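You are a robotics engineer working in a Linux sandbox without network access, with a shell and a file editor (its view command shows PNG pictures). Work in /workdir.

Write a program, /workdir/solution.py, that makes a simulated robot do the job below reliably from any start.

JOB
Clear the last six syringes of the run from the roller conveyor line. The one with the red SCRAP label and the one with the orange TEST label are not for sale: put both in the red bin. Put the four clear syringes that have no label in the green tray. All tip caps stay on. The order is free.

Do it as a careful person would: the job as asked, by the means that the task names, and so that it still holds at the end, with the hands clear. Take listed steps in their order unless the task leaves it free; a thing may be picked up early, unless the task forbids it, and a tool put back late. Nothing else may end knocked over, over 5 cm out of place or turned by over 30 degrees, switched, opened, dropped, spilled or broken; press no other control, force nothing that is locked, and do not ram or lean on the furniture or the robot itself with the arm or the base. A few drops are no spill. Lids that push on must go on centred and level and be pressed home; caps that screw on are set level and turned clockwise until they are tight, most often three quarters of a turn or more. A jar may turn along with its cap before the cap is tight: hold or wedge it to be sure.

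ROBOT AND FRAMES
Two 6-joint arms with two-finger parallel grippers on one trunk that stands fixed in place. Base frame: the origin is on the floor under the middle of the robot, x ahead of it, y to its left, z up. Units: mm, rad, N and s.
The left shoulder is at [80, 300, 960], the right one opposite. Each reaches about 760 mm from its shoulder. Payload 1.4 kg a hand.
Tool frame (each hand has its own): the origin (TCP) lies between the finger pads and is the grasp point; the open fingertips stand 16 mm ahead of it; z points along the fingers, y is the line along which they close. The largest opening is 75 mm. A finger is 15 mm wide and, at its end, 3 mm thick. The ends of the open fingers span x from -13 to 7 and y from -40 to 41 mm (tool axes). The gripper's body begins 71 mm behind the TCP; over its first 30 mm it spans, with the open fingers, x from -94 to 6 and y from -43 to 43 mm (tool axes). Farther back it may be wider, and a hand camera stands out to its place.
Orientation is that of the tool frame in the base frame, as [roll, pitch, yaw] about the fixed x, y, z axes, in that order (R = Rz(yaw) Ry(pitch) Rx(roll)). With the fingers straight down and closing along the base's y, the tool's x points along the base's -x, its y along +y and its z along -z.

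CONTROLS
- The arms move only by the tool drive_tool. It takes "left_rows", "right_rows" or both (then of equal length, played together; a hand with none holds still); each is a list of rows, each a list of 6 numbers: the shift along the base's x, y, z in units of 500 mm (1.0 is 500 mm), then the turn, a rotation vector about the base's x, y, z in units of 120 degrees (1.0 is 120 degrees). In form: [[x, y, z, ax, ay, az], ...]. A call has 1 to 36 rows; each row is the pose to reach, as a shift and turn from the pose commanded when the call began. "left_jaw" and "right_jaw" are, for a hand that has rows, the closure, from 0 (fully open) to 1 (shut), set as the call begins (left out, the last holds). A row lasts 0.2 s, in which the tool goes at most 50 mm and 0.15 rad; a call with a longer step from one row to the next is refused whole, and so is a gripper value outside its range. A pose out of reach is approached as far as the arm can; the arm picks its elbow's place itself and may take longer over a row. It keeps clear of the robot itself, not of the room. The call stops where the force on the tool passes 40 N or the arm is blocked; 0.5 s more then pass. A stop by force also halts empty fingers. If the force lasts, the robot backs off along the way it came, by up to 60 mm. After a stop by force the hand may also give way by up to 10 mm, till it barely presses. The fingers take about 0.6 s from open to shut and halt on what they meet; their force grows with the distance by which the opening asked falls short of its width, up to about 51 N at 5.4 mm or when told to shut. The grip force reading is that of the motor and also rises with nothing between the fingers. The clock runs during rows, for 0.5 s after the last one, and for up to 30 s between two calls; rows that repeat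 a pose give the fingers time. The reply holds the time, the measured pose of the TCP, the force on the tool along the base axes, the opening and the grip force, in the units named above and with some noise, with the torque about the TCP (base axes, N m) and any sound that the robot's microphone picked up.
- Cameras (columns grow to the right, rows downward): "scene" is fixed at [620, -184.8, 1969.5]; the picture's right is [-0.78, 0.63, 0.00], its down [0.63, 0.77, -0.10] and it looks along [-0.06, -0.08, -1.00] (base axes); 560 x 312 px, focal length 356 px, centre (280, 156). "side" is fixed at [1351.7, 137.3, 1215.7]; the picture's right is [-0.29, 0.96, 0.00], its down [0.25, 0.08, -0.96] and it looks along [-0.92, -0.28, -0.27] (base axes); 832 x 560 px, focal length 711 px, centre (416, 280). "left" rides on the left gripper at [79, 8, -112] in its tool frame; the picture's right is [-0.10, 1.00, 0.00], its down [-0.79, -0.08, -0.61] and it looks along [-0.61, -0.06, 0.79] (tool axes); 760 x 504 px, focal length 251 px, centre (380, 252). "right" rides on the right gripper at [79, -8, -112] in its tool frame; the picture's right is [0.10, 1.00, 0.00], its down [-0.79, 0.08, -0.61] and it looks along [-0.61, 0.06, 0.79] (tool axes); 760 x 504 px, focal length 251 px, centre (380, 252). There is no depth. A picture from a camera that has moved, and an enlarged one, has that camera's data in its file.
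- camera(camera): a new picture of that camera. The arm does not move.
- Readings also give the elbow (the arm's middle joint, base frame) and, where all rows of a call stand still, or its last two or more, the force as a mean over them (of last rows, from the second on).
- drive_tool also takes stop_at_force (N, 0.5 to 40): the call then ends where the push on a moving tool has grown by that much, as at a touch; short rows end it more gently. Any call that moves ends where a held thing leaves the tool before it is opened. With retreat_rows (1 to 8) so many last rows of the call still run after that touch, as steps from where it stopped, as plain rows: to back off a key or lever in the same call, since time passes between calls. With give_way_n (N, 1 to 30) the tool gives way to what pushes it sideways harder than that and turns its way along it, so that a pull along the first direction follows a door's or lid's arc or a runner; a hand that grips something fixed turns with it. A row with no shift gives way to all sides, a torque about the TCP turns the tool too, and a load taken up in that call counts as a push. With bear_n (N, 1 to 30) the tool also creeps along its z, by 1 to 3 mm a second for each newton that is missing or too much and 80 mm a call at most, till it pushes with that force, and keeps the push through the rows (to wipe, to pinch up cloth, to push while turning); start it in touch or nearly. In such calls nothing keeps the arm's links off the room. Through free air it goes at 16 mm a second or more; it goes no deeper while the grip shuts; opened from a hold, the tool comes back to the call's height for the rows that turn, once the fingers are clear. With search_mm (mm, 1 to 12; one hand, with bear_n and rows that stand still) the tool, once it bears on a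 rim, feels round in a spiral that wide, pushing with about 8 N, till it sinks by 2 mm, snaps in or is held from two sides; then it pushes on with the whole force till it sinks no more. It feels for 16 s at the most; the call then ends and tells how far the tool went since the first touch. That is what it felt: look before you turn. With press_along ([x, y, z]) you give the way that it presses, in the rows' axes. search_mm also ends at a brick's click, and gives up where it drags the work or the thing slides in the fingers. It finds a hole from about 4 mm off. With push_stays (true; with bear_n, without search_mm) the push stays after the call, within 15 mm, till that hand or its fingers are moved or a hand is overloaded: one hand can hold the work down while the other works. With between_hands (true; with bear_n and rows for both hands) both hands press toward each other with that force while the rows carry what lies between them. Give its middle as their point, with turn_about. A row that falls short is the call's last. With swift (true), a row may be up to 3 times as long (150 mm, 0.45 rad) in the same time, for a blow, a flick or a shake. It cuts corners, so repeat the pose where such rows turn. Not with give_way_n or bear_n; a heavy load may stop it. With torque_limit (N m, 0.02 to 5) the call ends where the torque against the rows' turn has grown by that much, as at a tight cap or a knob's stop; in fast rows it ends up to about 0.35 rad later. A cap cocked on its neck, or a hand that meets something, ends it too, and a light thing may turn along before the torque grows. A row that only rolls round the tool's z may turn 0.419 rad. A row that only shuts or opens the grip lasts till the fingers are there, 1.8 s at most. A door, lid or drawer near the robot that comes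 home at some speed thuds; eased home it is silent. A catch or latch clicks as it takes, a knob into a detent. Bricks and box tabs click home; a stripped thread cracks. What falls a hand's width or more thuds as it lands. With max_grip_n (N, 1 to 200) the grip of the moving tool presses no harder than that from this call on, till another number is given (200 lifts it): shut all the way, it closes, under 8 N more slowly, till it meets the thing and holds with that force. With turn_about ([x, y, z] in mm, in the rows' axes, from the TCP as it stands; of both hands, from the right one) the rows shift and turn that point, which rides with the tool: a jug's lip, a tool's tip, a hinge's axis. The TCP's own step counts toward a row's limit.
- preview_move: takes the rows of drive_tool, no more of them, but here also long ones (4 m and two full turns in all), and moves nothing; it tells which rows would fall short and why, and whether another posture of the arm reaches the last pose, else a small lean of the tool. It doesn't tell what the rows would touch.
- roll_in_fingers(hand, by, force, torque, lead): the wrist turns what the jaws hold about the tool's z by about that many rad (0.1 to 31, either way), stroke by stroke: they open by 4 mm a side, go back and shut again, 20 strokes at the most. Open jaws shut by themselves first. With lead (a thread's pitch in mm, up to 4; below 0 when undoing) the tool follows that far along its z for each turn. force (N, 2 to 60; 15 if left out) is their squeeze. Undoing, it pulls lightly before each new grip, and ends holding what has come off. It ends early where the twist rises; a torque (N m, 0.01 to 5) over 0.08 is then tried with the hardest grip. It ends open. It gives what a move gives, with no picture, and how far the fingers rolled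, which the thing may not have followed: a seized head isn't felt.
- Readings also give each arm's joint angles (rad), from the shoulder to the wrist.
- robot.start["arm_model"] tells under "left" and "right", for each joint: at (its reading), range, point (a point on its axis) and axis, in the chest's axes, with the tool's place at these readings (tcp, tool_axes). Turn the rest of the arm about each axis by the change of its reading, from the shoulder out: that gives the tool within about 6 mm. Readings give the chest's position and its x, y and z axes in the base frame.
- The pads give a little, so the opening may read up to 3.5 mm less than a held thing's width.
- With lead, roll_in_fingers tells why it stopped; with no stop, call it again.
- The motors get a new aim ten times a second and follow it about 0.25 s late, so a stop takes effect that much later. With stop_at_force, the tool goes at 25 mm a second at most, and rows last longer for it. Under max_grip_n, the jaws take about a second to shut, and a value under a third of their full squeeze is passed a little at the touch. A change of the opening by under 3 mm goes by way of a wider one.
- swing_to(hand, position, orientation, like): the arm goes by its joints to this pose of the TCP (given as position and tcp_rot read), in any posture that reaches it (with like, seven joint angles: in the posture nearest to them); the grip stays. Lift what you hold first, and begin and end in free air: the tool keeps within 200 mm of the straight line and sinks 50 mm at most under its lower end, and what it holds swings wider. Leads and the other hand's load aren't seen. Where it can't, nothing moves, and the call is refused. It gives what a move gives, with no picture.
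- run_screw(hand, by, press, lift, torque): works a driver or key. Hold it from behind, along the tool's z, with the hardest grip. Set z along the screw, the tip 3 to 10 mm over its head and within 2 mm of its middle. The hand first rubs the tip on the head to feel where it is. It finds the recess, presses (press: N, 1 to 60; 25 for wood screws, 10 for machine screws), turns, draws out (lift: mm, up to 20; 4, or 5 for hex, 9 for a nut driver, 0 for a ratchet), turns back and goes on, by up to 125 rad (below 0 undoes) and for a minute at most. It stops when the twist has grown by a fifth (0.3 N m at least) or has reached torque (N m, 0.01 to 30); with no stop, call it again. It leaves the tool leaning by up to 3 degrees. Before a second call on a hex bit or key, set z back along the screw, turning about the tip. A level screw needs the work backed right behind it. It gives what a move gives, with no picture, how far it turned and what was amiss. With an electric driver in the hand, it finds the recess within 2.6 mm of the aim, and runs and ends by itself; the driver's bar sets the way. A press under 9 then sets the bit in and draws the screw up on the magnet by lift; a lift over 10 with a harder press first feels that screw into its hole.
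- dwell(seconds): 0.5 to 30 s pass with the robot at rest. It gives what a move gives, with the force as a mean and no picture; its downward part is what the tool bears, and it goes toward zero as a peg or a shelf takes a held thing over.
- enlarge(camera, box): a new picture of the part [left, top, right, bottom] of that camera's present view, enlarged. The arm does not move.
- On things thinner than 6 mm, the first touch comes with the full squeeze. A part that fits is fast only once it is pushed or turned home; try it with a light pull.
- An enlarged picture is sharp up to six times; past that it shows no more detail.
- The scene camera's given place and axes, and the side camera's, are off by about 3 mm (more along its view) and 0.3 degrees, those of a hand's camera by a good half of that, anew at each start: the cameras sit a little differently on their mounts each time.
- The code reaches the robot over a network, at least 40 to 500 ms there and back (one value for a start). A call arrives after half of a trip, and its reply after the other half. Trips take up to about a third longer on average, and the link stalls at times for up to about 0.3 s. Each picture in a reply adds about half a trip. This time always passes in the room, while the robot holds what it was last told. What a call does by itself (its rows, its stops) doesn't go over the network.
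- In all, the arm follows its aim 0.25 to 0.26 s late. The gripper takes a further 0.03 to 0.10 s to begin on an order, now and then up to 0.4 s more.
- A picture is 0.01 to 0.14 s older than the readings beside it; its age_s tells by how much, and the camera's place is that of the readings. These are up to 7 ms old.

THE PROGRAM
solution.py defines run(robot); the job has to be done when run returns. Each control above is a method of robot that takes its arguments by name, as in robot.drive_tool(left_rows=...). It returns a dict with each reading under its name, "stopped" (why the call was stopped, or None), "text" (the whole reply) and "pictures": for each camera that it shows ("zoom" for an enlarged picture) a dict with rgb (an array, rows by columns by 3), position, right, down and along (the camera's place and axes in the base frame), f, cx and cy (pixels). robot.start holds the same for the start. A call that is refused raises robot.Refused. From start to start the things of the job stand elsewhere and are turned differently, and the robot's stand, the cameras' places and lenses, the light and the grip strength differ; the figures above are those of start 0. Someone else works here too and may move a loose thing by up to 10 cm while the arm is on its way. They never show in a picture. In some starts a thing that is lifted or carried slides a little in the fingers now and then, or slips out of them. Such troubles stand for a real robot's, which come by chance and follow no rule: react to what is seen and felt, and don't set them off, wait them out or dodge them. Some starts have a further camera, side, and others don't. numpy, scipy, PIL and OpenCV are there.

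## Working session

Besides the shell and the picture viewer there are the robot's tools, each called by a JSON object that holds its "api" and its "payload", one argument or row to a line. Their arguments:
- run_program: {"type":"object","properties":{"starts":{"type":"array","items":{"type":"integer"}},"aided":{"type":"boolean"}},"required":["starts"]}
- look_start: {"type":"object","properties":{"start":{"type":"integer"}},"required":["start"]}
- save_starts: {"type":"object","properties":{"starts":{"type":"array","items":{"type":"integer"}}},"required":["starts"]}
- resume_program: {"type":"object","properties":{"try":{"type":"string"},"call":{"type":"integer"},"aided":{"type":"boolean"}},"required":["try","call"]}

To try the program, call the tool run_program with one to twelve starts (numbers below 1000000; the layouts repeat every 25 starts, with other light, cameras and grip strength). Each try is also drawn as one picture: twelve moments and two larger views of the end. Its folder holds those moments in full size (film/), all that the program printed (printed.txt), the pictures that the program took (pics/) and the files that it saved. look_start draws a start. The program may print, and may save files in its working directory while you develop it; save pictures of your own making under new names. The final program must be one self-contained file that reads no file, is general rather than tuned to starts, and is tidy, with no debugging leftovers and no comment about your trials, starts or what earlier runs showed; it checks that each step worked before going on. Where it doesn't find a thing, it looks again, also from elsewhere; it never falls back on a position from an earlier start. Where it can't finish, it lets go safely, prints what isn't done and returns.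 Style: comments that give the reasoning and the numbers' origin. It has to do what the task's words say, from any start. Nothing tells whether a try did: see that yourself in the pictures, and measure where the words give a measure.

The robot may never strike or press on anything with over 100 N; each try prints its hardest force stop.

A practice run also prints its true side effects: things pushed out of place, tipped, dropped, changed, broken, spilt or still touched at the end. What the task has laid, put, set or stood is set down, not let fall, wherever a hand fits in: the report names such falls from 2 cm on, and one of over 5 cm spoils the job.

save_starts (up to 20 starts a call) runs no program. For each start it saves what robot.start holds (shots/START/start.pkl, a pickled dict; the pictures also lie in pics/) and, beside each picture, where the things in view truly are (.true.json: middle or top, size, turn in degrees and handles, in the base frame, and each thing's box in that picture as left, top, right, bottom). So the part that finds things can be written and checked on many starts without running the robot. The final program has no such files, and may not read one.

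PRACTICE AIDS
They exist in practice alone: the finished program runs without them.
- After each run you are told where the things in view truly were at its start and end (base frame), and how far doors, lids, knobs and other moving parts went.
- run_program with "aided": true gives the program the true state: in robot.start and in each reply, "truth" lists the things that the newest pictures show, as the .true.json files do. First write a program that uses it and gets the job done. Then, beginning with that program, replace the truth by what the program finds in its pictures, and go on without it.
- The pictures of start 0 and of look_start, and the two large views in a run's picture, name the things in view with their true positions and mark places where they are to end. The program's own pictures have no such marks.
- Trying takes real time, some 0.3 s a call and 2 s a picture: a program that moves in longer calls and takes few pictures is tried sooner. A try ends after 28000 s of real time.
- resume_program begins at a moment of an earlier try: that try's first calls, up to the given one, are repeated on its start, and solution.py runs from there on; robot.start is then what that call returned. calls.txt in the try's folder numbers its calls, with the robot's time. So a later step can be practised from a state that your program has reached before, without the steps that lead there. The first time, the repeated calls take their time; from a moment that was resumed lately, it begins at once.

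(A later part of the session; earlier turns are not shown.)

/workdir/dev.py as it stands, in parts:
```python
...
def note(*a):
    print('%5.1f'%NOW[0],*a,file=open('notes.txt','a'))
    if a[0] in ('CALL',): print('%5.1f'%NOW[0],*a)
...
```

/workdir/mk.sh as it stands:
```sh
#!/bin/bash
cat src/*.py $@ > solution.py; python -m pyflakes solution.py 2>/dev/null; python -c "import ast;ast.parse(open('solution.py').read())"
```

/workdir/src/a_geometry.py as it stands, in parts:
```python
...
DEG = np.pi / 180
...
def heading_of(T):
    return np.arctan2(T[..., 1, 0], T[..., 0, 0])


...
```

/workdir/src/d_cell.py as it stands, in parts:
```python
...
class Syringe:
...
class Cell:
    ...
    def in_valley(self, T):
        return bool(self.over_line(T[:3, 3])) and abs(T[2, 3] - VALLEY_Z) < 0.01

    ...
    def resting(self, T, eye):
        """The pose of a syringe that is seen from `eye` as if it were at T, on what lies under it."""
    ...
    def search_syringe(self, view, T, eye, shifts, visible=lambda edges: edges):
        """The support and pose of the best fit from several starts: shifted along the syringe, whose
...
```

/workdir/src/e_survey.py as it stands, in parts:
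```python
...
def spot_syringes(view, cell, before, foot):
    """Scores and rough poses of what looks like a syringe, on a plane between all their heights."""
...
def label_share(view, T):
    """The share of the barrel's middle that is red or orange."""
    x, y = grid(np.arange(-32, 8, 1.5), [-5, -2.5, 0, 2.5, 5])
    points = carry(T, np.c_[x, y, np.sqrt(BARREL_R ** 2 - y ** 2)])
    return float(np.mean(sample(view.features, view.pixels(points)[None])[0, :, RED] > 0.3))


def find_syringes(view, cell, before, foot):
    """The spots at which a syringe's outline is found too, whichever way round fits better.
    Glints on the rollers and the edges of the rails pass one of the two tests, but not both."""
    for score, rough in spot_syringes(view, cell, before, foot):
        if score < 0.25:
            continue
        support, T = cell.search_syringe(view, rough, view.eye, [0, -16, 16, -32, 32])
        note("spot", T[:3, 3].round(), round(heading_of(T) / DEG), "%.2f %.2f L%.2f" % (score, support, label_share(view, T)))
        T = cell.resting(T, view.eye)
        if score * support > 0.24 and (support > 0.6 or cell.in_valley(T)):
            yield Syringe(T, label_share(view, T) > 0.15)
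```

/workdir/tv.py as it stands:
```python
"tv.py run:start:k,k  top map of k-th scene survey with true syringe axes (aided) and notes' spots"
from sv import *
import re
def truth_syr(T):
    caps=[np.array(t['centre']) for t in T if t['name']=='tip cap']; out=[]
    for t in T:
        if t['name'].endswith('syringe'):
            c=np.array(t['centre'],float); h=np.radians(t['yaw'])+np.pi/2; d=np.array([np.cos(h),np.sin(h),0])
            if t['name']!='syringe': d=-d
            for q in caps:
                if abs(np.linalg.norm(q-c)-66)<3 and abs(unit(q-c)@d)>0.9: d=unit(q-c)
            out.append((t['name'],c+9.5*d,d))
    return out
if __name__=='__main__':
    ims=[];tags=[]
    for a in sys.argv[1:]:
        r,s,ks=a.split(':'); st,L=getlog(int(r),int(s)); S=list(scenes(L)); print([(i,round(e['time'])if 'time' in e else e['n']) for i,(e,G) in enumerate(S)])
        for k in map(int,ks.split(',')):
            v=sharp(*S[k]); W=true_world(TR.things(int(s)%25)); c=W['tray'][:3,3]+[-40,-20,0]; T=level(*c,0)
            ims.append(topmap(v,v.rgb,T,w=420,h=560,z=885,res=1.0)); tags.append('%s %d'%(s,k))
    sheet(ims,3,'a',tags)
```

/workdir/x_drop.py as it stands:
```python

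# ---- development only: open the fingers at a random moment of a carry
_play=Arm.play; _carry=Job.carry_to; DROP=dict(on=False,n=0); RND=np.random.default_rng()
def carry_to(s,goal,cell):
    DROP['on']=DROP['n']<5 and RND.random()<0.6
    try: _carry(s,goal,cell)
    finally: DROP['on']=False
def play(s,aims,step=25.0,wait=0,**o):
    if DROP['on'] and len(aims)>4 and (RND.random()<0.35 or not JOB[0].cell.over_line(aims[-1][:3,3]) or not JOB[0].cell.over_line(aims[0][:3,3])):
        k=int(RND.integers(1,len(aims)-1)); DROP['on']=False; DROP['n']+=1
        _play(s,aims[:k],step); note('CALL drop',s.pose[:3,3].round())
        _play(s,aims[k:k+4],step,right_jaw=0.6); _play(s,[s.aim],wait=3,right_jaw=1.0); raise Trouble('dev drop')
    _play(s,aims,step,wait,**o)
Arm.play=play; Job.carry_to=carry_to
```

View /workdir/view/a.png

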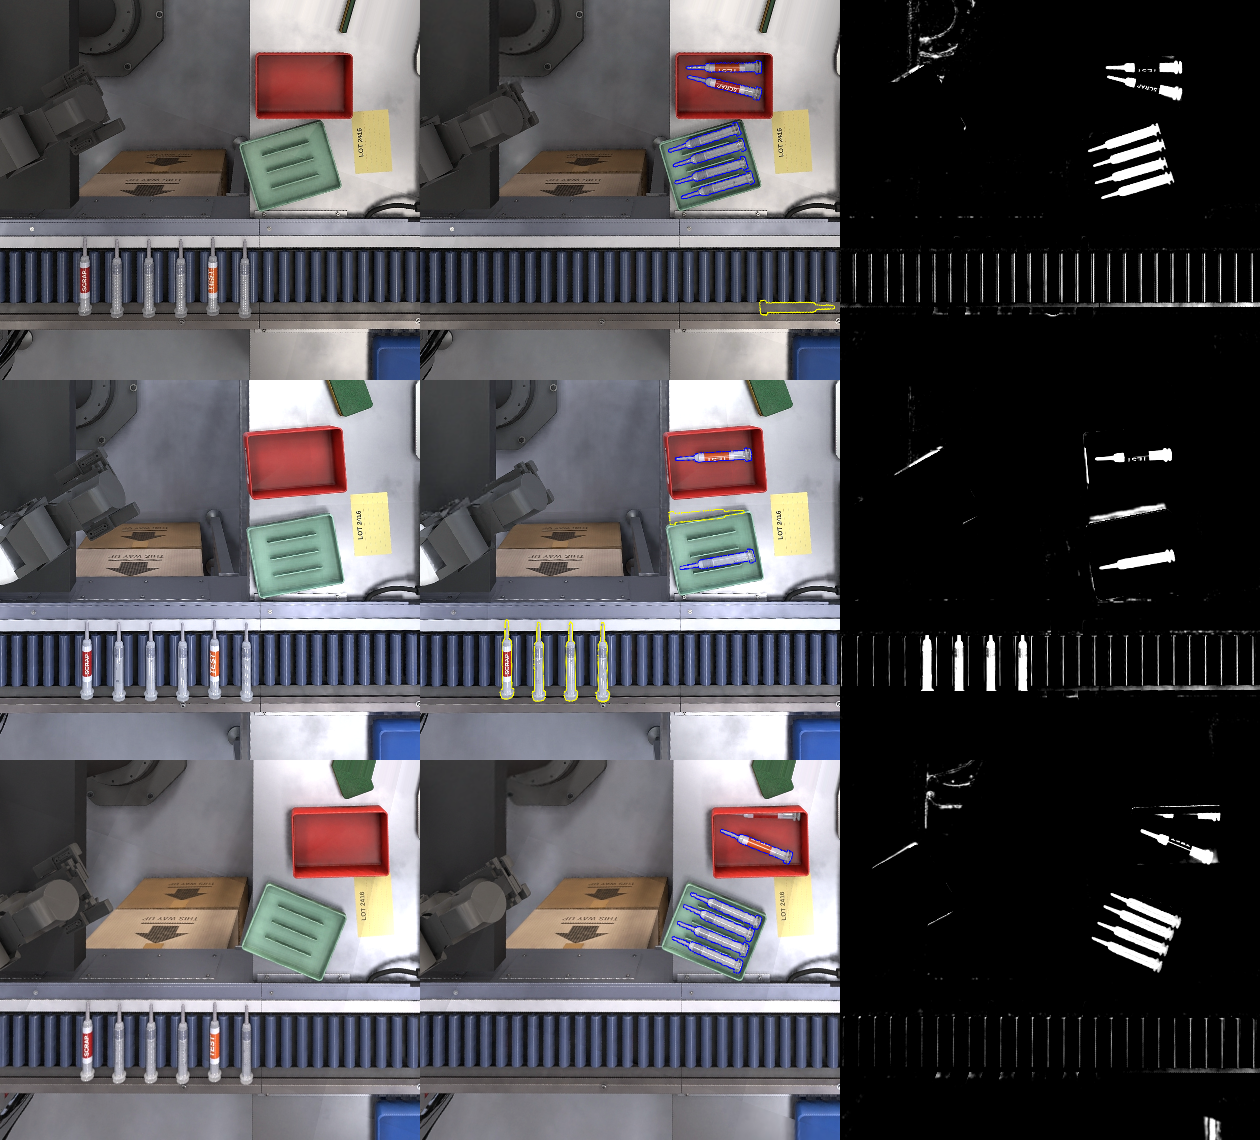

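```bash
cd /workdir; cat > /tmp/e.py <<'E'
s=open('src/e_survey.py').read(); i=s.index('def find_syringes')
s=s[:i]+'''def find_syringes(view, cell, before, foot):
    """The spots at which a syringe's outline is found too, the surest first. Glints on the rollers
    and the edges of the rails pass one of the two tests, but hardly both."""
    found = []
    for score, rough in spot_syringes(view, cell, before, foot):
        if score > 0.25:
            support, T = cell.search_syringe(view, rough, view.eye, [0, -16, 16, -32, 32])
            note("spot", T[:3, 3].round(), round(heading_of(T) / DEG), "%.2f %.2f L%.2f" % (score, support, label_share(view, T)))
            T = cell.resting(T, view.eye)
            if score * support > 0.25 and (support > 0.6 or cell.in_valley(T)):
                found.append((score * support, Syringe(T, label_share(view, T) > 0.15)))
    return [syringe for _, syringe in sorted(found, key=lambda entry: -entry[0])]
'''
open('src/e_survey.py','w').write(s)
E
python /tmp/e.py; python t_plan.py 0 13 4 23; ./mk.sh dev.py x_drop.py
```

```text
 0 CAP r-22|T-45, r0 a22 s99>r-0 d8 s28|CAP r-5|B-45, r0 a12 s99>r6 d5 s57|T-45, r0 a22 s24>r18 d13 s32|T-45, r0 a22 s66>r-6 d11 s28|T-45, r0 a22 s99>r18 d13 s30|B-45, r0 a12 s99>r-6 d11 s56 2s
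13 CAP r-22|T-45, r0 a0 s99>r0 d11 s36|CAP r-5|B-22, r0 a0 s45>r30 d8 s49|T-45, r0 a22 s24>r0 d8 s40|T-45, r0 a12 s59>r12 d12 s36|T-45, r0 a0 s86>r24 d14 s33|B-22, r0 a12 s32>r24 d22 s45 3s
 4 T-45, r0 a-15 s38>r0 d8 s74|B-45, r0 a0 s99>r-24 d28 s29|T-38, r0 a-15 s99>r0 d8 s56|T-30, r0 a0 s99>r0 d10 s43|T-38, r0 a0 s99>r0 d10 s44|B-38, r0 a0 s97>r-36 d37 s25 1s
23 T-45, r-7 a0 s23>r-18 d14 s72|B-45, r0 a-15 s52>r36 d25 s33|T-22, r0 a0 s61>r-24 d14 s39|T-22, r0 a-15 s96>r-36 d15 s52|T0, r0 a-15 s54>r36 d17 s31|B-7, r0 a-15 s84>r-36 d33 s40 2s
```

{"api": "run_program", "payload": {
  "starts": [1,2,9,25,14,23],
  "aided": true
}}

```text
start 1: the program ran to its end; ended at 409 s after 244 calls; force stops 0; side effects: none; picture: runs/018_start1/film.png
truly, at the start (base frame, mm): syringe middle [521.0, -568.0, 890.0], turned 0.0 degrees; syringe tray middle [636.0, -345.0, 870.0], turned 179.0 degrees; syringe middle [394.0, -567.0, 890.0], turned 0.0 degrees; syringe middle [331.0, -566.0, 890.0], turned 0.0 degrees; syringe middle [267.0, -567.0, 890.0], turned 0.0 degrees; test syringe middle [458.0, -563.0, 890.0], turned 180.0 degrees; reject bin middle [635.0, -175.0, 897.0], turned 90.0 degrees; scrap syringe middle [204.0, -563.0, 890.0], turned 180.0 degrees; syringe plunger middle [204.0, -584.0, 890.0], slid to -0.0 (shut 0.0, open 66.0); tip cap middle [203.0, -497.0, 890.0], turned 180.0 degrees; syringe plunger middle [267.0, -588.0, 890.0], slid to 0.0 (shut 0.0, open 66.0); tip cap middle [267.0, -501.0, 891.0], turned 0.0 degrees; syringe plunger middle [331.0, -587.0, 890.0], slid to 0.0 (shut 0.0, open 66.0); tip cap middle [331.0, -500.0, 891.0], turned 0.0 degrees; roller chain middle [346.0, -560.0, 879.0], slid to -0.0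 (shut -4.0, open 36.0); syringe plunger middle [394.0, -588.0, 890.0], slid to -0.0 (shut 0.0, open 66.0)
truly, at the end (base frame, mm): syringe middle [591.0, -313.0, 883.0], turned -179.0 degrees; syringe tray middle [636.0, -345.0, 870.0], turned 179.0 degrees; syringe middle [582.0, -568.0, 898.0], turned -28.0 degrees; syringe middle [530.0, -577.0, 897.0], turned -154.0 degrees; syringe middle [650.0, -334.0, 875.0], turned 173.0 degrees; test syringe middle [639.0, -143.0, 875.0], turned -113.0 degrees; reject bin middle [635.0, -175.0, 897.0], turned 90.0 degrees; scrap syringe middle [644.0, -207.0, 875.0], turned 68.0 degrees; tip cap middle [573.0, -151.0, 872.0], turned -113.0 degrees; tip cap middle [580.0, -190.0, 872.0], turned 67.0 degrees; syringe plunger middle [591.0, -293.0, 887.0], slid to -0.0 (shut 0.0, open 66.0)
truly, parts that move: syringe plunger slides from 0 (shut) to 66 (open) mm: -0 at the start, -0 to -0 on the way, -0 at the end; roller chain slides from -4 (shut) to 36 (open) mm: -0 at the start, -0 to -0 on the way, -0 at the end; conveyor emergency stop slides from 0 (shut) to 8 (open) mm: 0 at the start, 0 to 0 on the way, 0 at the end; speed dial turns from 0 (shut) to 100 (open) degrees: 50 at the start, 50 to 50 on the way, 50 at the end
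150.6 CALL 91 None heard: thud
Backing off, since dev drop.
Backing off, since dev drop.
Backing off, since dev drop.
Backing off, since the syringe is not between the fingers.
NOT DONE: 1 of 4 syringes seen in the green tray.
Done: 2 of 2 syringes seen in the red bin.

start 2: the program ran to its end; ended at 642 s after 398 calls; force stops 0; side effects: none; picture: runs/018_start2/film.png
truly, at the start (base frame, mm): syringe middle [471.0, -568.0, 890.0], turned 0.0 degrees; syringe tray middle [585.0, -330.0, 870.0], turned 90.0 degrees; syringe middle [344.0, -567.0, 890.0], turned 0.0 degrees; syringe middle [281.0, -566.0, 890.0], turned 0.0 degrees; syringe middle [217.0, -567.0, 890.0], turned 0.0 degrees; test syringe middle [408.0, -563.0, 890.0], turned 180.0 degrees; reject bin middle [570.0, -168.0, 897.0], turned 79.0 degrees; scrap syringe middle [154.0, -563.0, 890.0], turned 180.0 degrees; syringe plunger middle [154.0, -584.0, 890.0], slid to -0.0 (shut 0.0, open 66.0); tip cap middle [153.0, -497.0, 890.0], turned 180.0 degrees; syringe plunger middle [217.0, -588.0, 890.0], slid to 0.0 (shut 0.0, open 66.0); tip cap middle [217.0, -501.0, 891.0], turned 0.0 degrees; syringe plunger middle [281.0, -587.0, 890.0], slid to 0.0 (shut 0.0, open 66.0); tip cap middle [281.0, -500.0, 891.0], turned 0.0 degrees; roller chain middle [296.0, -560.0, 879.0], slid to -0.0 (shut -4.0, open 36.0); syringe plunger middle [344.0, -588.0, 890.0], slid to -0.0 (shut 0.0, open 66.0)
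truly, at the end (base frame, mm): syringe middle [591.0, -279.0, 875.0], turned -92.0 degrees; syringe tray middle [586.0, -329.0, 870.0], turned 90.0 degrees; syringe middle [593.0, -351.0, 875.0], turned 92.0 degrees; syringe middle [593.0, -315.0, 875.0], turned 90.0 degrees; syringe middle [592.0, -383.0, 875.0], turned 92.0 degrees; test syringe middle [587.0, -141.0, 875.0], turned -97.0 degrees; reject bin middle [570.0, -168.0, 897.0], turned 79.0 degrees; scrap syringe middle [580.0, -178.0, 875.0], turned 74.0 degrees; tip cap middle [517.0, -158.0, 872.0], turned 74.0 degrees; tip cap middle [522.0, -128.0, 872.0], turned -97.0 degrees; tip cap middle [525.0, -280.0, 872.0], turned -92.0 degrees; tip cap middle [527.0, -317.0, 872.0], turned 90.0 degrees; sponge middle [680.0, -20.0, 876.0]; syringe plunger middle [600.0, -184.0, 876.0], slid to 0.0 (shut 0.0, open 66.0); syringe plunger middle [607.0, -145.0, 876.0], slid to -0.0 (shut 0.0, open 66.0); tip cap middle [527.0, -350.0, 872.0], turned 92.0 degrees
truly, parts that move: syringe plunger slides from 0 (shut) to 66 (open) mm: -0 at the start, -0 to -0 on the way, -0 at the end; roller chain slides from -4 (shut) to 36 (open) mm: -0 at the start, -0 to -0 on the way, -0 at the end; speed dial turns from 0 (shut) to 100 (open) degrees: 50 at the start, 50 to 50 on the way, 50 at the end
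Backing off, since dev drop.
Backing off, since dev drop.
Backing off, since dev drop.
Backing off, since dev drop.
Backing off, since dev drop.
Done: 4 of 4 syringes seen in the green tray.
Done: 2 of 2 syringes seen in the red bin.

start 9: the program ran to its end; ended at 395 s after 280 calls; force stops 0; side effects: none; picture: runs/018_start9/film.png
truly, at the start (base frame, mm): syringe middle [521.0, -618.0, 890.0], turned 0.0 degrees; syringe tray middle [619.0, -377.0, 870.0], turned -109.0 degrees; syringe middle [394.0, -617.0, 890.0], turned 0.0 degrees; syringe middle [331.0, -616.0, 890.0], turned 0.0 degrees; syringe middle [267.0, -617.0, 890.0], turned 0.0 degrees; test syringe middle [458.0, -613.0, 890.0], turned 180.0 degrees; reject bin middle [599.0, -142.0, 897.0], turned -176.0 degrees; scrap syringe middle [204.0, -613.0, 890.0], turned 180.0 degrees; tip cap middle [203.0, -547.0, 890.0], turned 180.0 degrees; syringe plunger middle [204.0, -634.0, 890.0], slid to -0.0 (shut 0.0, open 66.0); tip cap middle [267.0, -551.0, 891.0], turned 0.0 degrees; syringe plunger middle [267.0, -638.0, 890.0], slid to 0.0 (shut 0.0, open 66.0); tip cap middle [331.0, -550.0, 891.0], turned 0.0 degrees; syringe plunger middle [331.0, -637.0, 890.0], slid to 0.0 (shut 0.0, open 66.0); roller chain middle [346.0, -610.0, 879.0], slid to -0.0 (shut -4.0, open 36.0); tip cap middle [394.0, -551.0, 891.0], turned 0.0 degrees
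truly, at the end (base frame, mm): syringe middle [616.0, -424.0, 875.0], turned -112.0 degrees; syringe tray middle [619.0, -377.0, 870.0], turned -109.0 degrees; syringe middle [633.0, -365.0, 875.0], turned 78.0 degrees; syringe middle [623.0, -394.0, 875.0], turned 68.0 degrees; syringe middle [645.0, -329.0, 875.0], turned 72.0 degrees; test syringe middle [637.0, -129.0, 875.0], turned 4.0 degrees; reject bin middle [599.0, -142.0, 897.0], turned -176.0 degrees; scrap syringe middle [599.0, -147.0, 875.0], turned 16.0 degrees; tip cap middle [587.0, -82.0, 872.0], turned 16.0 degrees; syringe plunger middle [603.0, -168.0, 876.0], slid to 0.0 (shut 0.0, open 66.0); tip cap middle [582.0, -308.0, 872.0], turned 72.0 degrees; syringe plunger middle [636.0, -108.0, 876.0], slid to -0.0 (shut 0.0, open 66.0)
truly, parts that move: syringe plunger slides from 0 (shut) to 66 (open) mm: -0 at the start, -0 to -0 on the way, -0 at the end; roller chain slides from -4 (shut) to 36 (open) mm: -0 at the start, -0 to -0 on the way, -0 at the end; conveyor emergency stop slides from 0 (shut) to 8 (open) mm: 0 at the start, 0 to 0 on the way, 0 at the end
Backing off, since dev drop.
Backing off, since dev drop.
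331.1 CALL 232 None heard: thud
Backing off, since dev drop.
Done: 4 of 4 syringes seen in the green tray.
Done: 2 of 2 syringes seen in the red bin.

start 25: the program ran to its end; ended at 643 s after 491 calls; force stops 0; side effects: none; picture: runs/018_start25/film.png
truly, at the start (base frame, mm): syringe middle [770.0, -316.0, 890.0], turned 45.0 degrees; syringe tray middle [683.0, -89.0, 872.0], turned 115.0 degrees; syringe middle [680.0, -405.0, 890.0], turned 45.0 degrees; syringe middle [634.0, -450.0, 890.0], turned 45.0 degrees; syringe middle [589.0, -495.0, 890.0], turned 45.0 degrees; test syringe middle [722.0, -357.0, 890.0], turned -135.0 degrees; reject bin middle [573.0, 42.0, 897.0], turned 135.0 degrees; scrap syringe middle [542.0, -537.0, 890.0], turned -135.0 degrees; sponge middle [530.0, 219.0, 876.0]; tip cap middle [543.0, -448.0, 891.0], turned 45.0 degrees; tip cap middle [495.0, -490.0, 890.0], turned -135.0 degrees; tip cap middle [587.0, -403.0, 891.0], turned 45.0 degrees; tip cap middle [633.0, -359.0, 891.0], turned 45.0 degrees; roller chain middle [641.0, -434.0, 879.0], slid to -0.0 (shut -4.0, open 36.0); tip cap middle [675.0, -311.0, 890.0], turned -135.0 degrees; syringe plunger middle [604.0, -510.0, 890.0], slid to 0.0 (shut 0.0, open 66.0)
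truly, at the end (base frame, mm): syringe middle [671.0, -492.0, 891.0], turned -145.0 degrees; syringe tray middle [685.0, -86.0, 872.0], turned 114.0 degrees; syringe middle [688.0, -66.0, 876.0], turned 111.0 degrees; syringe middle [698.0, -138.0, 882.0], turned -64.0 degrees; syringe middle [700.0, -92.0, 877.0], turned 115.0 degrees; test syringe middle [560.0, 71.0, 875.0], turned -46.0 degrees; reject bin middle [573.0, 42.0, 897.0], turned 135.0 degrees; scrap syringe middle [587.0, 47.0, 875.0], turned -40.0 degrees; sponge middle [530.0, 219.0, 876.0]; syringe plunger middle [575.0, 86.0, 876.0], slid to 0.0 (shut 0.0, open 66.0); tip cap middle [514.0, 24.0, 872.0], turned -46.0 degrees; syringe plunger middle [600.0, 64.0, 876.0], slid to 0.0 (shut 0.0, open 66.0); tip cap middle [545.0, -4.0, 872.0], turned -40.0 degrees; kitchen scale middle [746.0, 350.0, 869.0], turned 135.0 degrees; tip cap middle [628.0, -93.0, 873.0], turned 111.0 degrees; batch card middle [760.0, 60.0, 860.0], turned 139.0 degrees
truly, parts that move: roller chain slides from -4 (shut) to 36 (open) mm: -0 at the start, -0 to -0 on the way, -0 at the end; syringe plunger slides from 0 (shut) to 66 (open) mm: 0 at the start, 0 to 0 on the way, 0 at the end; conveyor emergency stop slides from 0 (shut) to 8 (open) mm: 0 at the start, 0 to 0 on the way, 0 at the end
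 60.9 CALL 53 None heard: thud
Backing off, since dev drop.
Backing off, since a syringe is not where it was.
Backing off, since a syringe is not where it was.
Backing off, since the syringe is not between the fingers.
Backing off, since dev drop.
Backing off, since the syringe is not between the fingers.
Backing off, since the fingers cannot get at a syringe.
Backing off, since dev drop.
412.1 CALL 312 None heard: thud
Backing off, since dev drop.
Backing off, since dev drop.
Backing off, since the syringe sits askew in the fingers.
Backing off, since the syringe is not between the fingers.
Backing off, since a syringe is not where it was.
Backing off, since a syringe is not where it was.
NOT DONE: 2 of 4 syringes seen in the green tray.
Done: 2 of 2 syringes seen in the red bin.

start 14: the program ran to its end; ended at 477 s after 356 calls; force stops 0; side effects: none; picture: runs/018_start14/film.png
truly, at the start (base frame, mm): syringe middle [521.0, -568.0, 890.0], turned 0.0 degrees; syringe tray middle [606.0, -355.0, 870.0], turned -85.0 degrees; syringe middle [394.0, -567.0, 890.0], turned 0.0 degrees; syringe middle [331.0, -566.0, 890.0], turned 0.0 degrees; syringe middle [267.0, -567.0, 890.0], turned 0.0 degrees; test syringe middle [458.0, -563.0, 890.0], turned 180.0 degrees; reject bin middle [605.0, -140.0, 897.0], turned -179.0 degrees; scrap syringe middle [204.0, -563.0, 890.0], turned 180.0 degrees; syringe plunger middle [204.0, -584.0, 890.0], slid to -0.0 (shut 0.0, open 66.0); tip cap middle [203.0, -497.0, 890.0], turned 180.0 degrees; tip cap middle [267.0, -501.0, 891.0], turned 0.0 degrees; syringe plunger middle [267.0, -588.0, 890.0], slid to 0.0 (shut 0.0, open 66.0); tip cap middle [331.0, -500.0, 891.0], turned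 0.0 degrees; syringe plunger middle [331.0, -587.0, 890.0], slid to 0.0 (shut 0.0, open 66.0); roller chain middle [346.0, -560.0, 879.0], slid to -0.0 (shut -4.0, open 36.0); tip cap middle [394.0, -501.0, 891.0], turned 0.0 degrees
truly, at the end (base frame, mm): syringe middle [621.0, -364.0, 875.0], turned -87.0 degrees; syringe tray middle [606.0, -354.0, 870.0], turned -85.0 degrees; syringe middle [621.0, -336.0, 875.0], turned -100.0 degrees; syringe middle [620.0, -401.0, 875.0], turned -84.0 degrees; syringe middle [613.0, -304.0, 875.0], turned -77.0 degrees; test syringe middle [648.0, -126.0, 875.0], turned 3.0 degrees; reject bin middle [605.0, -140.0, 897.0], turned -179.0 degrees; scrap syringe middle [614.0, -152.0, 875.0], turned -179.0 degrees; tip cap middle [547.0, -309.0, 872.0], turned -77.0 degrees; tip cap middle [614.0, -86.0, 872.0], turned -179.0 degrees; syringe plunger middle [615.0, -173.0, 876.0], slid to 0.0 (shut 0.0, open 66.0); tip cap middle [555.0, -340.0, 872.0], turned -100.0 degrees
truly, parts that move: syringe plunger slides from 0 (shut) to 66 (open) mm: -0 at the start, -0 to -0 on the way, 0 at the end; roller chain slides from -4 (shut) to 36 (open) mm: -0 at the start, -0 to -0 on the way, -0 at the end; conveyor emergency stop slides from 0 (shut) to 8 (open) mm: 0 at the start, 0 to 0 on the way, 0 at the end; speed dial turns from 0 (shut) to 100 (open) degrees: 50 at the start, 50 to 50 on the way, 50 at the end
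Backing off, since dev drop.
157.8 CALL 114 None heard: thud
Backing off, since dev drop.
Backing off, since dev drop.
Backing off, since dev drop.
Backing off, since dev drop.
Done: 4 of 4 syringes seen in the green tray.
Done: 2 of 2 syringes seen in the red bin.

start 23: the program ran to its end; ended at 1118 s after 624 calls; force stops 0; side effects: syringe on the floor; syringe/cap on the floor; picture: runs/018_start23/film.png
truly, at the start (base frame, mm): syringe middle [571.0, -568.0, 890.0], turned 0.0 degrees; syringe tray middle [660.0, -332.0, 872.0], turned 18.0 degrees; syringe middle [444.0, -567.0, 890.0], turned 0.0 degrees; syringe middle [381.0, -566.0, 890.0], turned 0.0 degrees; syringe middle [317.0, -567.0, 890.0], turned 0.0 degrees; test syringe middle [508.0, -563.0, 890.0], turned 180.0 degrees; reject bin middle [651.0, -113.0, 897.0], turned -3.0 degrees; scrap syringe middle [254.0, -563.0, 890.0], turned 180.0 degrees; tip cap middle [253.0, -497.0, 890.0], turned 180.0 degrees; syringe plunger middle [254.0, -584.0, 890.0], slid to -0.0 (shut 0.0, open 66.0); tip cap middle [317.0, -501.0, 891.0], turned 0.0 degrees; syringe plunger middle [317.0, -588.0, 890.0], slid to 0.0 (shut 0.0, open 66.0); tip cap middle [381.0, -500.0, 891.0], turned 0.0 degrees; syringe plunger middle [381.0, -587.0, 890.0], slid to 0.0 (shut 0.0, open 66.0); roller chain middle [396.0, -560.0, 879.0], slid to -0.0 (shut -4.0, open 36.0); tip cap middle [444.0, -501.0, 891.0], turned 0.0 degrees
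truly, at the end (base frame, mm): syringe middle [376.0, -81.0, 11.0], turned 108.0 degrees; syringe tray middle [660.0, -332.0, 872.0], turned 18.0 degrees; syringe middle [618.0, -352.0, 877.0], turned 19.0 degrees; syringe middle [678.0, -334.0, 877.0], turned 17.0 degrees; syringe middle [579.0, -465.0, 889.0], turned 97.0 degrees; test syringe middle [700.0, -95.0, 875.0], turned 9.0 degrees; reject bin middle [679.0, -106.0, 897.0], turned 7.0 degrees; scrap syringe middle [254.0, -563.0, 890.0], turned -180.0 degrees; tip cap middle [254.0, -497.0, 890.0], turned 180.0 degrees; tip cap middle [513.0, -471.0, 886.0], turned 97.0 degrees; syringe plunger middle [254.0, -584.0, 890.0], slid to 0.0 (shut 0.0, open 66.0); roller chain middle [396.0, -560.0, 879.0], slid to -0.0 (shut -4.0, open 36.0); tip cap middle [597.0, -290.0, 873.0], turned 19.0 degrees; syringe plunger middle [625.0, -372.0, 878.0], slid to 0.0 (shut 0.0, open 66.0); syringe plunger middle [600.0, -463.0, 890.0], slid to -0.0 (shut 0.0, open 66.0); tip cap middle [658.0, -271.0, 873.0], turned 17.0 degrees
truly, parts that move: syringe plunger slides from 0 (shut) to 66 (open) mm: -0 at the start, -0 to -0 on the way, -0 at the end; roller chain slides from -4 (shut) to 36 (open) mm: -0 at the start, -0 to -0 on the way, -0 at the end; conveyor emergency stop slides from 0 (shut) to 8 (open) mm: 0 at the start, 0 to 0 on the way, 0 at the end; speed dial turns from 0 (shut) to 100 (open) degrees: 50 at the start, 50 to 50 on the way, 50 at the end; line main switch turns from 0 (shut) to 90 (open) degrees: 90 at the start, 90 to 90 on the way, 90 at the end
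 44.7 CALL 23 None heard: thud, thud
Backing off, since dev drop.
Backing off, since dev drop.
254.6 CALL 140 None heard: thud
Backing off, since dev drop.
318.2 CALL 176 None heard: thud
Backing off, since dev drop.
Backing off, since a syringe is not where it was.
Backing off, since a syringe is not where it was.
Backing off, since a syringe is not where it was.
649.5 CALL 365 None heard: thud
Backing off, since dev drop.
Backing off, since something is in the way of the hand.
Backing off, since a syringe is not where it was.
Backing off, since a syringe is not where it was.
Backing off, since a syringe is not where it was.
Backing off, since the syringe is not between the fingers.
Backing off, since a syringe is not where it was.
Backing off, since a syringe is not where it was.
Backing off, since the fingers cannot get at a syringe.
Backing off, since a syringe is not where it was.
NOT DONE: 2 of 4 syringes seen in the green tray.
NOT DONE: 1 of 2 syringes seen in the red bin.
```

```bash
cd /workdir; for s in 1 25 23; do echo == $s; grep -e CALL -e TROUBLE -e '---' -e 'survey [0-5]' -e shut -e opened runs/018_start$s/notes.txt | cut -c1-70 | sed 's/  */ /g; s/\[(.*//' | awk '{printf "%s |", $0} /TROUBLE|opened/ {print ""}'; done; python t6.py 18:1:7,8,9 18:25:2,5,15,20 18:23:1,6,8,20,30 -p | cut -c1-400
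```

```text
== 1
 4.5 --- [ 456. -554. 890.] True 18.0 | 28.4 shut 16.9 [ 2.6 -1.7 0.5] | 55.6 opened 25.1 |
 62.9 --- [ 519. -558. 890.] False 18.0 | 83.6 shut 17.1 [-0.9 -1.3 0.8] |113.0 opened 24.9 |
122.4 --- [ 392. -558. 890.] False 18.0 |142.5 shut 16.6 [-0.1 -0.3 0. ] |149.0 CALL drop [ 574. -550. 944.] |150.6 CALL 91 None heard: thud |153.1 TROUBLE dev drop |
166.0 --- [ 329. -550. 890.] False 18.0 |185.8 shut 17.0 [-0.7 -0.9 -1.3] |191.1 CALL drop [ 535. -556. 960.] |194.7 TROUBLE dev drop |
205.6 --- [ 265. -557. 890.] False 18.0 |225.9 shut 16.7 [ 0.7 -0.2 0.2] |230.8 CALL drop [ 436. -559. 948.] |234.9 TROUBLE dev drop |
245.7 --- [ 456. -554. 890.] False 18.0 |266.2 shut 16.9 [-0.2 -0.1 1. ] |294.6 opened 24.7 |
301.8 --- [ 531. -567. 898.] False 18.0 |329.3 shut 0.1 [-0.6 -1.9 10. ] |329.3 TROUBLE the syringe is not between the fingers |
340.4 --- [ 202. -554. 890.] True 18.0 |361.0 shut 16.8 [-0.6 -3.3 0.6] |398.2 opened 24.8 |
== 25
 3.6 --- [ 671. -396. 890.] False 18.0 | 19.9 shut 16.8 [ 1.7 -1.3 2.1] | 33.2 opened 25.0 |
 39.8 --- [ 621. -435. 890.] False 18.0 | 54.3 shut 16.4 [ 2.3 -1.8 1.1] | 59.9 CALL drop [ 660. -149. 989.] | 60.9 CALL 53 None heard: thud | 63.1 TROUBLE dev drop |
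 70.8 --- [ 688. -141. 880.] False 18.0 | 81.9 TROUBLE a syringe is not where it was |
 90.3 --- [ 688. -141. 880.] False 18.0 |101.1 TROUBLE a syringe is not where it was |
109.8 --- [ 581. -485. 890.] False 18.0 |124.5 shut 16.9 [ 2.5 -2.1 0.9] |139.9 opened 24.6 |
146.6 --- [ 533. -527. 890.] True 18.0 |163.7 shut 16.9 [ 3. -2.6 0.7] |186.7 opened 24.8 |
193.5 --- [ 762. -307. 890.] False 7.5 |213.5 shut 0.0 [ 1.7 0.6 11.6] |213.5 TROUBLE the syringe is not between the fingers |
225.3 --- [ 762. -307. 890.] False 7.5 |241.7 shut 7.5 [ 2.2 -0.3 -1.2] |247.3 CALL drop [ 606. -379. 942.] |251.0 TROUBLE dev drop |
258.9 --- [ 633. -474. 898.] False 18.0 |283.9 shut 0.0 [ 1.4 -0.1 12. ] |283.9 TROUBLE the syringe is not between the fingers |
295.8 --- [ 713. -348. 890.] True 7.5 |312.3 shut 6.9 [ 1.2 -0.2 -2.3] |326.5 opened 24.9 |
333.4 --- [ 643. -478. 898.] False 18.0 |342.9 TROUBLE the fingers cannot get at a syringe |
352.6 --- [ 426. -645. 890.] True 18.0 |369.2 shut 16.7 [ 2.2 -1.4 0.9] |375.3 CALL drop [ 609. -394. 952.] |378.8 TROUBLE dev drop |
386.2 --- [ 629. -355. 893.] True 18.0 |404.5 shut 16.9 [-0.4 -1.1 -3.8] |410.7 CALL drop [567. -63. 979.] |412.1 CALL 312 None heard: thud |414.2 TROUBLE dev drop |
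420.6 survey 5  |426.4 survey 5  |431.6 survey 5  |436.1 --- [592. -92. 888.] False 18.0 |452.6 shut 16.9 [1. 0.5 0.9] |456.0 CALL drop [601. -86. 997.] |459.5 TROUBLE dev drop |
466.9 --- [618. -48. 881.] True 18.0 |484.5 shut 16.9 [2.2 1.2 0.4] |486.5 TROUBLE the syringe sits askew in the fingers |
499.4 survey 5  |509.5 opened 24.8 |
517.1 --- [ 431. -649. 890.] True 18.0 |533.8 shut 17.0 [ 2.8 -1.7 1. ] |555.5 opened 24.7 |
563.9 --- [ 640. -480. 898.] False 18.0 |587.1 shut 0.0 [ 1.7 -2.1 6. ] |587.1 TROUBLE the syringe is not between the fingers |
599.9 --- [ 690. -137. 880.] False 18.0 |611.4 TROUBLE a syringe is not where it was |
620.7 --- [ 690. -137. 880.] False 18.0 |632.2 TROUBLE a syringe is not where it was |
== 23
 4.7 --- [ 563. -553. 890.] False 18.0 | 35.0 shut 16.8 [-0.7 -1.1 1.9] | 43.1 CALL drop [ 590. -394. 973.] | 44.7 CALL 23 None heard: thud, thud | 47.4 TROUBLE dev drop |
 57.4 survey 5  | 68.3 survey 5  | 78.5 --- [ 499. -548. 890.] True 18.0 | 98.3 shut 17.0 [ 2.1 -1.9 1. ] |102.4 CALL drop [ 501. -557. 943.] |107.3 TROUBLE dev drop |
122.3 survey 5  |133.0 survey 5  |143.2 --- [ 499. -548. 890.] True 18.0 |163.8 shut 16.9 [-0.3 -2.7 0.6] |195.2 opened 24.7 |
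205.0 survey 5  |215.9 survey 5  |226.4 --- [ 436. -553. 890.] False 18.0 |246.1 shut 17.2 [ 0.1 -1.6 0.9] |252.8 CALL drop [ 571. -570. 956.] |254.6 CALL 140 None heard: thud |257.4 TROUBLE dev drop |
268.3 survey 5  |279.4 survey 5  |290.1 --- [ 531. -564. 890.] False 18.0 |309.3 shut 16.9 [ 1.6 -1.9 1.7] |316.4 CALL drop [ 579. -488. 949.] |318.2 CALL 176 None heard: thud |321.2 TROUBLE dev drop |
330.9 survey 5  |342.3 survey 5  |353.2 --- [ 643. -492. 897.] False 18.0 |362.3 TROUBLE a syringe is not where it was |
375.0 survey 5  |386.5 survey 5  |397.4 --- [ 643. -498. 895.] False 18.0 |406.6 TROUBLE a syringe is not where it was |
418.9 survey 5  |430.3 survey 5  |440.8 --- [ 621. -459. 895.] False 18.0 |449.2 TROUBLE a syringe is not where it was |
460.7 survey 5  |471.9 survey 5  |482.5 --- [ 621. -459. 895.] False 18.0 |504.9 shut 17.1 [-0.5 1.7 -5.7] |519.0 opened 25.3 |
526.2 survey 5  |537.6 survey 5  |548.0 --- [ 372. -552. 890.] False 18.0 |566.3 shut 16.7 [-0.4 -1.3 -0.2] |588.1 opened 25.3 |
596.5 survey 5  |607.8 survey 5  |618.2 --- [ 309. -552. 890.] False 18.0 |636.8 shut 17.0 [-0.3 0.1 -0.3] |647.6 CALL drop [ 586. -456. 965.] |649.5 CALL 365 None heard: thud |652.3 TROUBLE dev drop |
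662.4 survey 5  |673.9 survey 5  |684.5 --- [ 562. -460. 894.] False 18.0 |706.7 TROUBLE something is in the way of the hand |
718.8 survey 5  |730.5 survey 5  |741.5 --- [ 562. -460. 894.] False 18.0 |754.5 TROUBLE a syringe is not where it was |
765.2 survey 5  |776.7 --- [ 642. -435. 894.] False 18.0 |800.9 TROUBLE a syringe is not where it was |
814.3 survey 5  |825.7 survey 5  |836.5 --- [ 669. -189. 873.] False 18.0 |843.3 TROUBLE a syringe is not where it was |
853.2 survey 5  |864.5 survey 5  |875.3 --- [ 583. -356. 890.] False 18.0 |905.9 shut 0.0 [ 1.6 -1.4 3. ] |905.9 TROUBLE the syringe is not between the fingers |
919.5 --- [ 591. -439. 892.] False 18.0 |943.9 TROUBLE a syringe is not where it was |
957.3 survey 5  |969.3 survey 5  |980.6 survey 5  |986.1 --- [ 615. -213. 937.] True 18.0 |993.5 TROUBLE a syringe is not where it was |
1004.8 survey 5  |1016.5 survey 5  |1027.6 --- [ 576. -349. 871.] False 18.0 |1043.7 TROUBLE the fingers cannot get at a syringe |
1054.7 survey 5  |1066.5 survey 5  |1077.4 --- [ 564. -334. 889.] False 18.0 |1086.2 TROUBLE a syringe is not where it was |
1099.9 survey 5  |18:1:7,8,9 7:o[ 0  4 -5]o[ 1 -3  0]V[-7 -2  0]o[ 0 -3 -2]o[ 12   5 -25]D 8:o[ 0  4 -5]o[ 1 -3  0]o[ 0 -3 -2]D[-3  2  9]DD 7s
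18:25:2,5,15,20 2:DVo[2 5 2]VVV 5:DDVVo[3 4 2]V 15:DDo[-5 -1 -2]o[3 5 8]o[2 6 1]D[7 6 1] 20:D[3 6 3]Do[2 4 2]o[ 0  0 -1]D[6 6 1]D[5 6 1] 12s
18:23:1,6,8,20,30 1:V[-6 -9  0]V[-5 -9  0]V[-5 -9  0]V[-5 -8  0]V[-5 -8  0] 6:V[-6 -9  0]V[-12  -9   0]V[-5 -8  0]V[-5 -8  0]D[6 7 1] 8:V[-5 -8  1]V[-6 -9  0]V[-12  -9   0]V[-5 -8  0]D[7 7 1] 20:DD[-7 -5  3]V[-6 -9  0]V[-5 -8  0]D[7 7 1] 30:DD[-6 -5  3]V[-6 -9  0]D[7 6 1]o[-7  6 -5]o[-22 -24  -8] 14s
```

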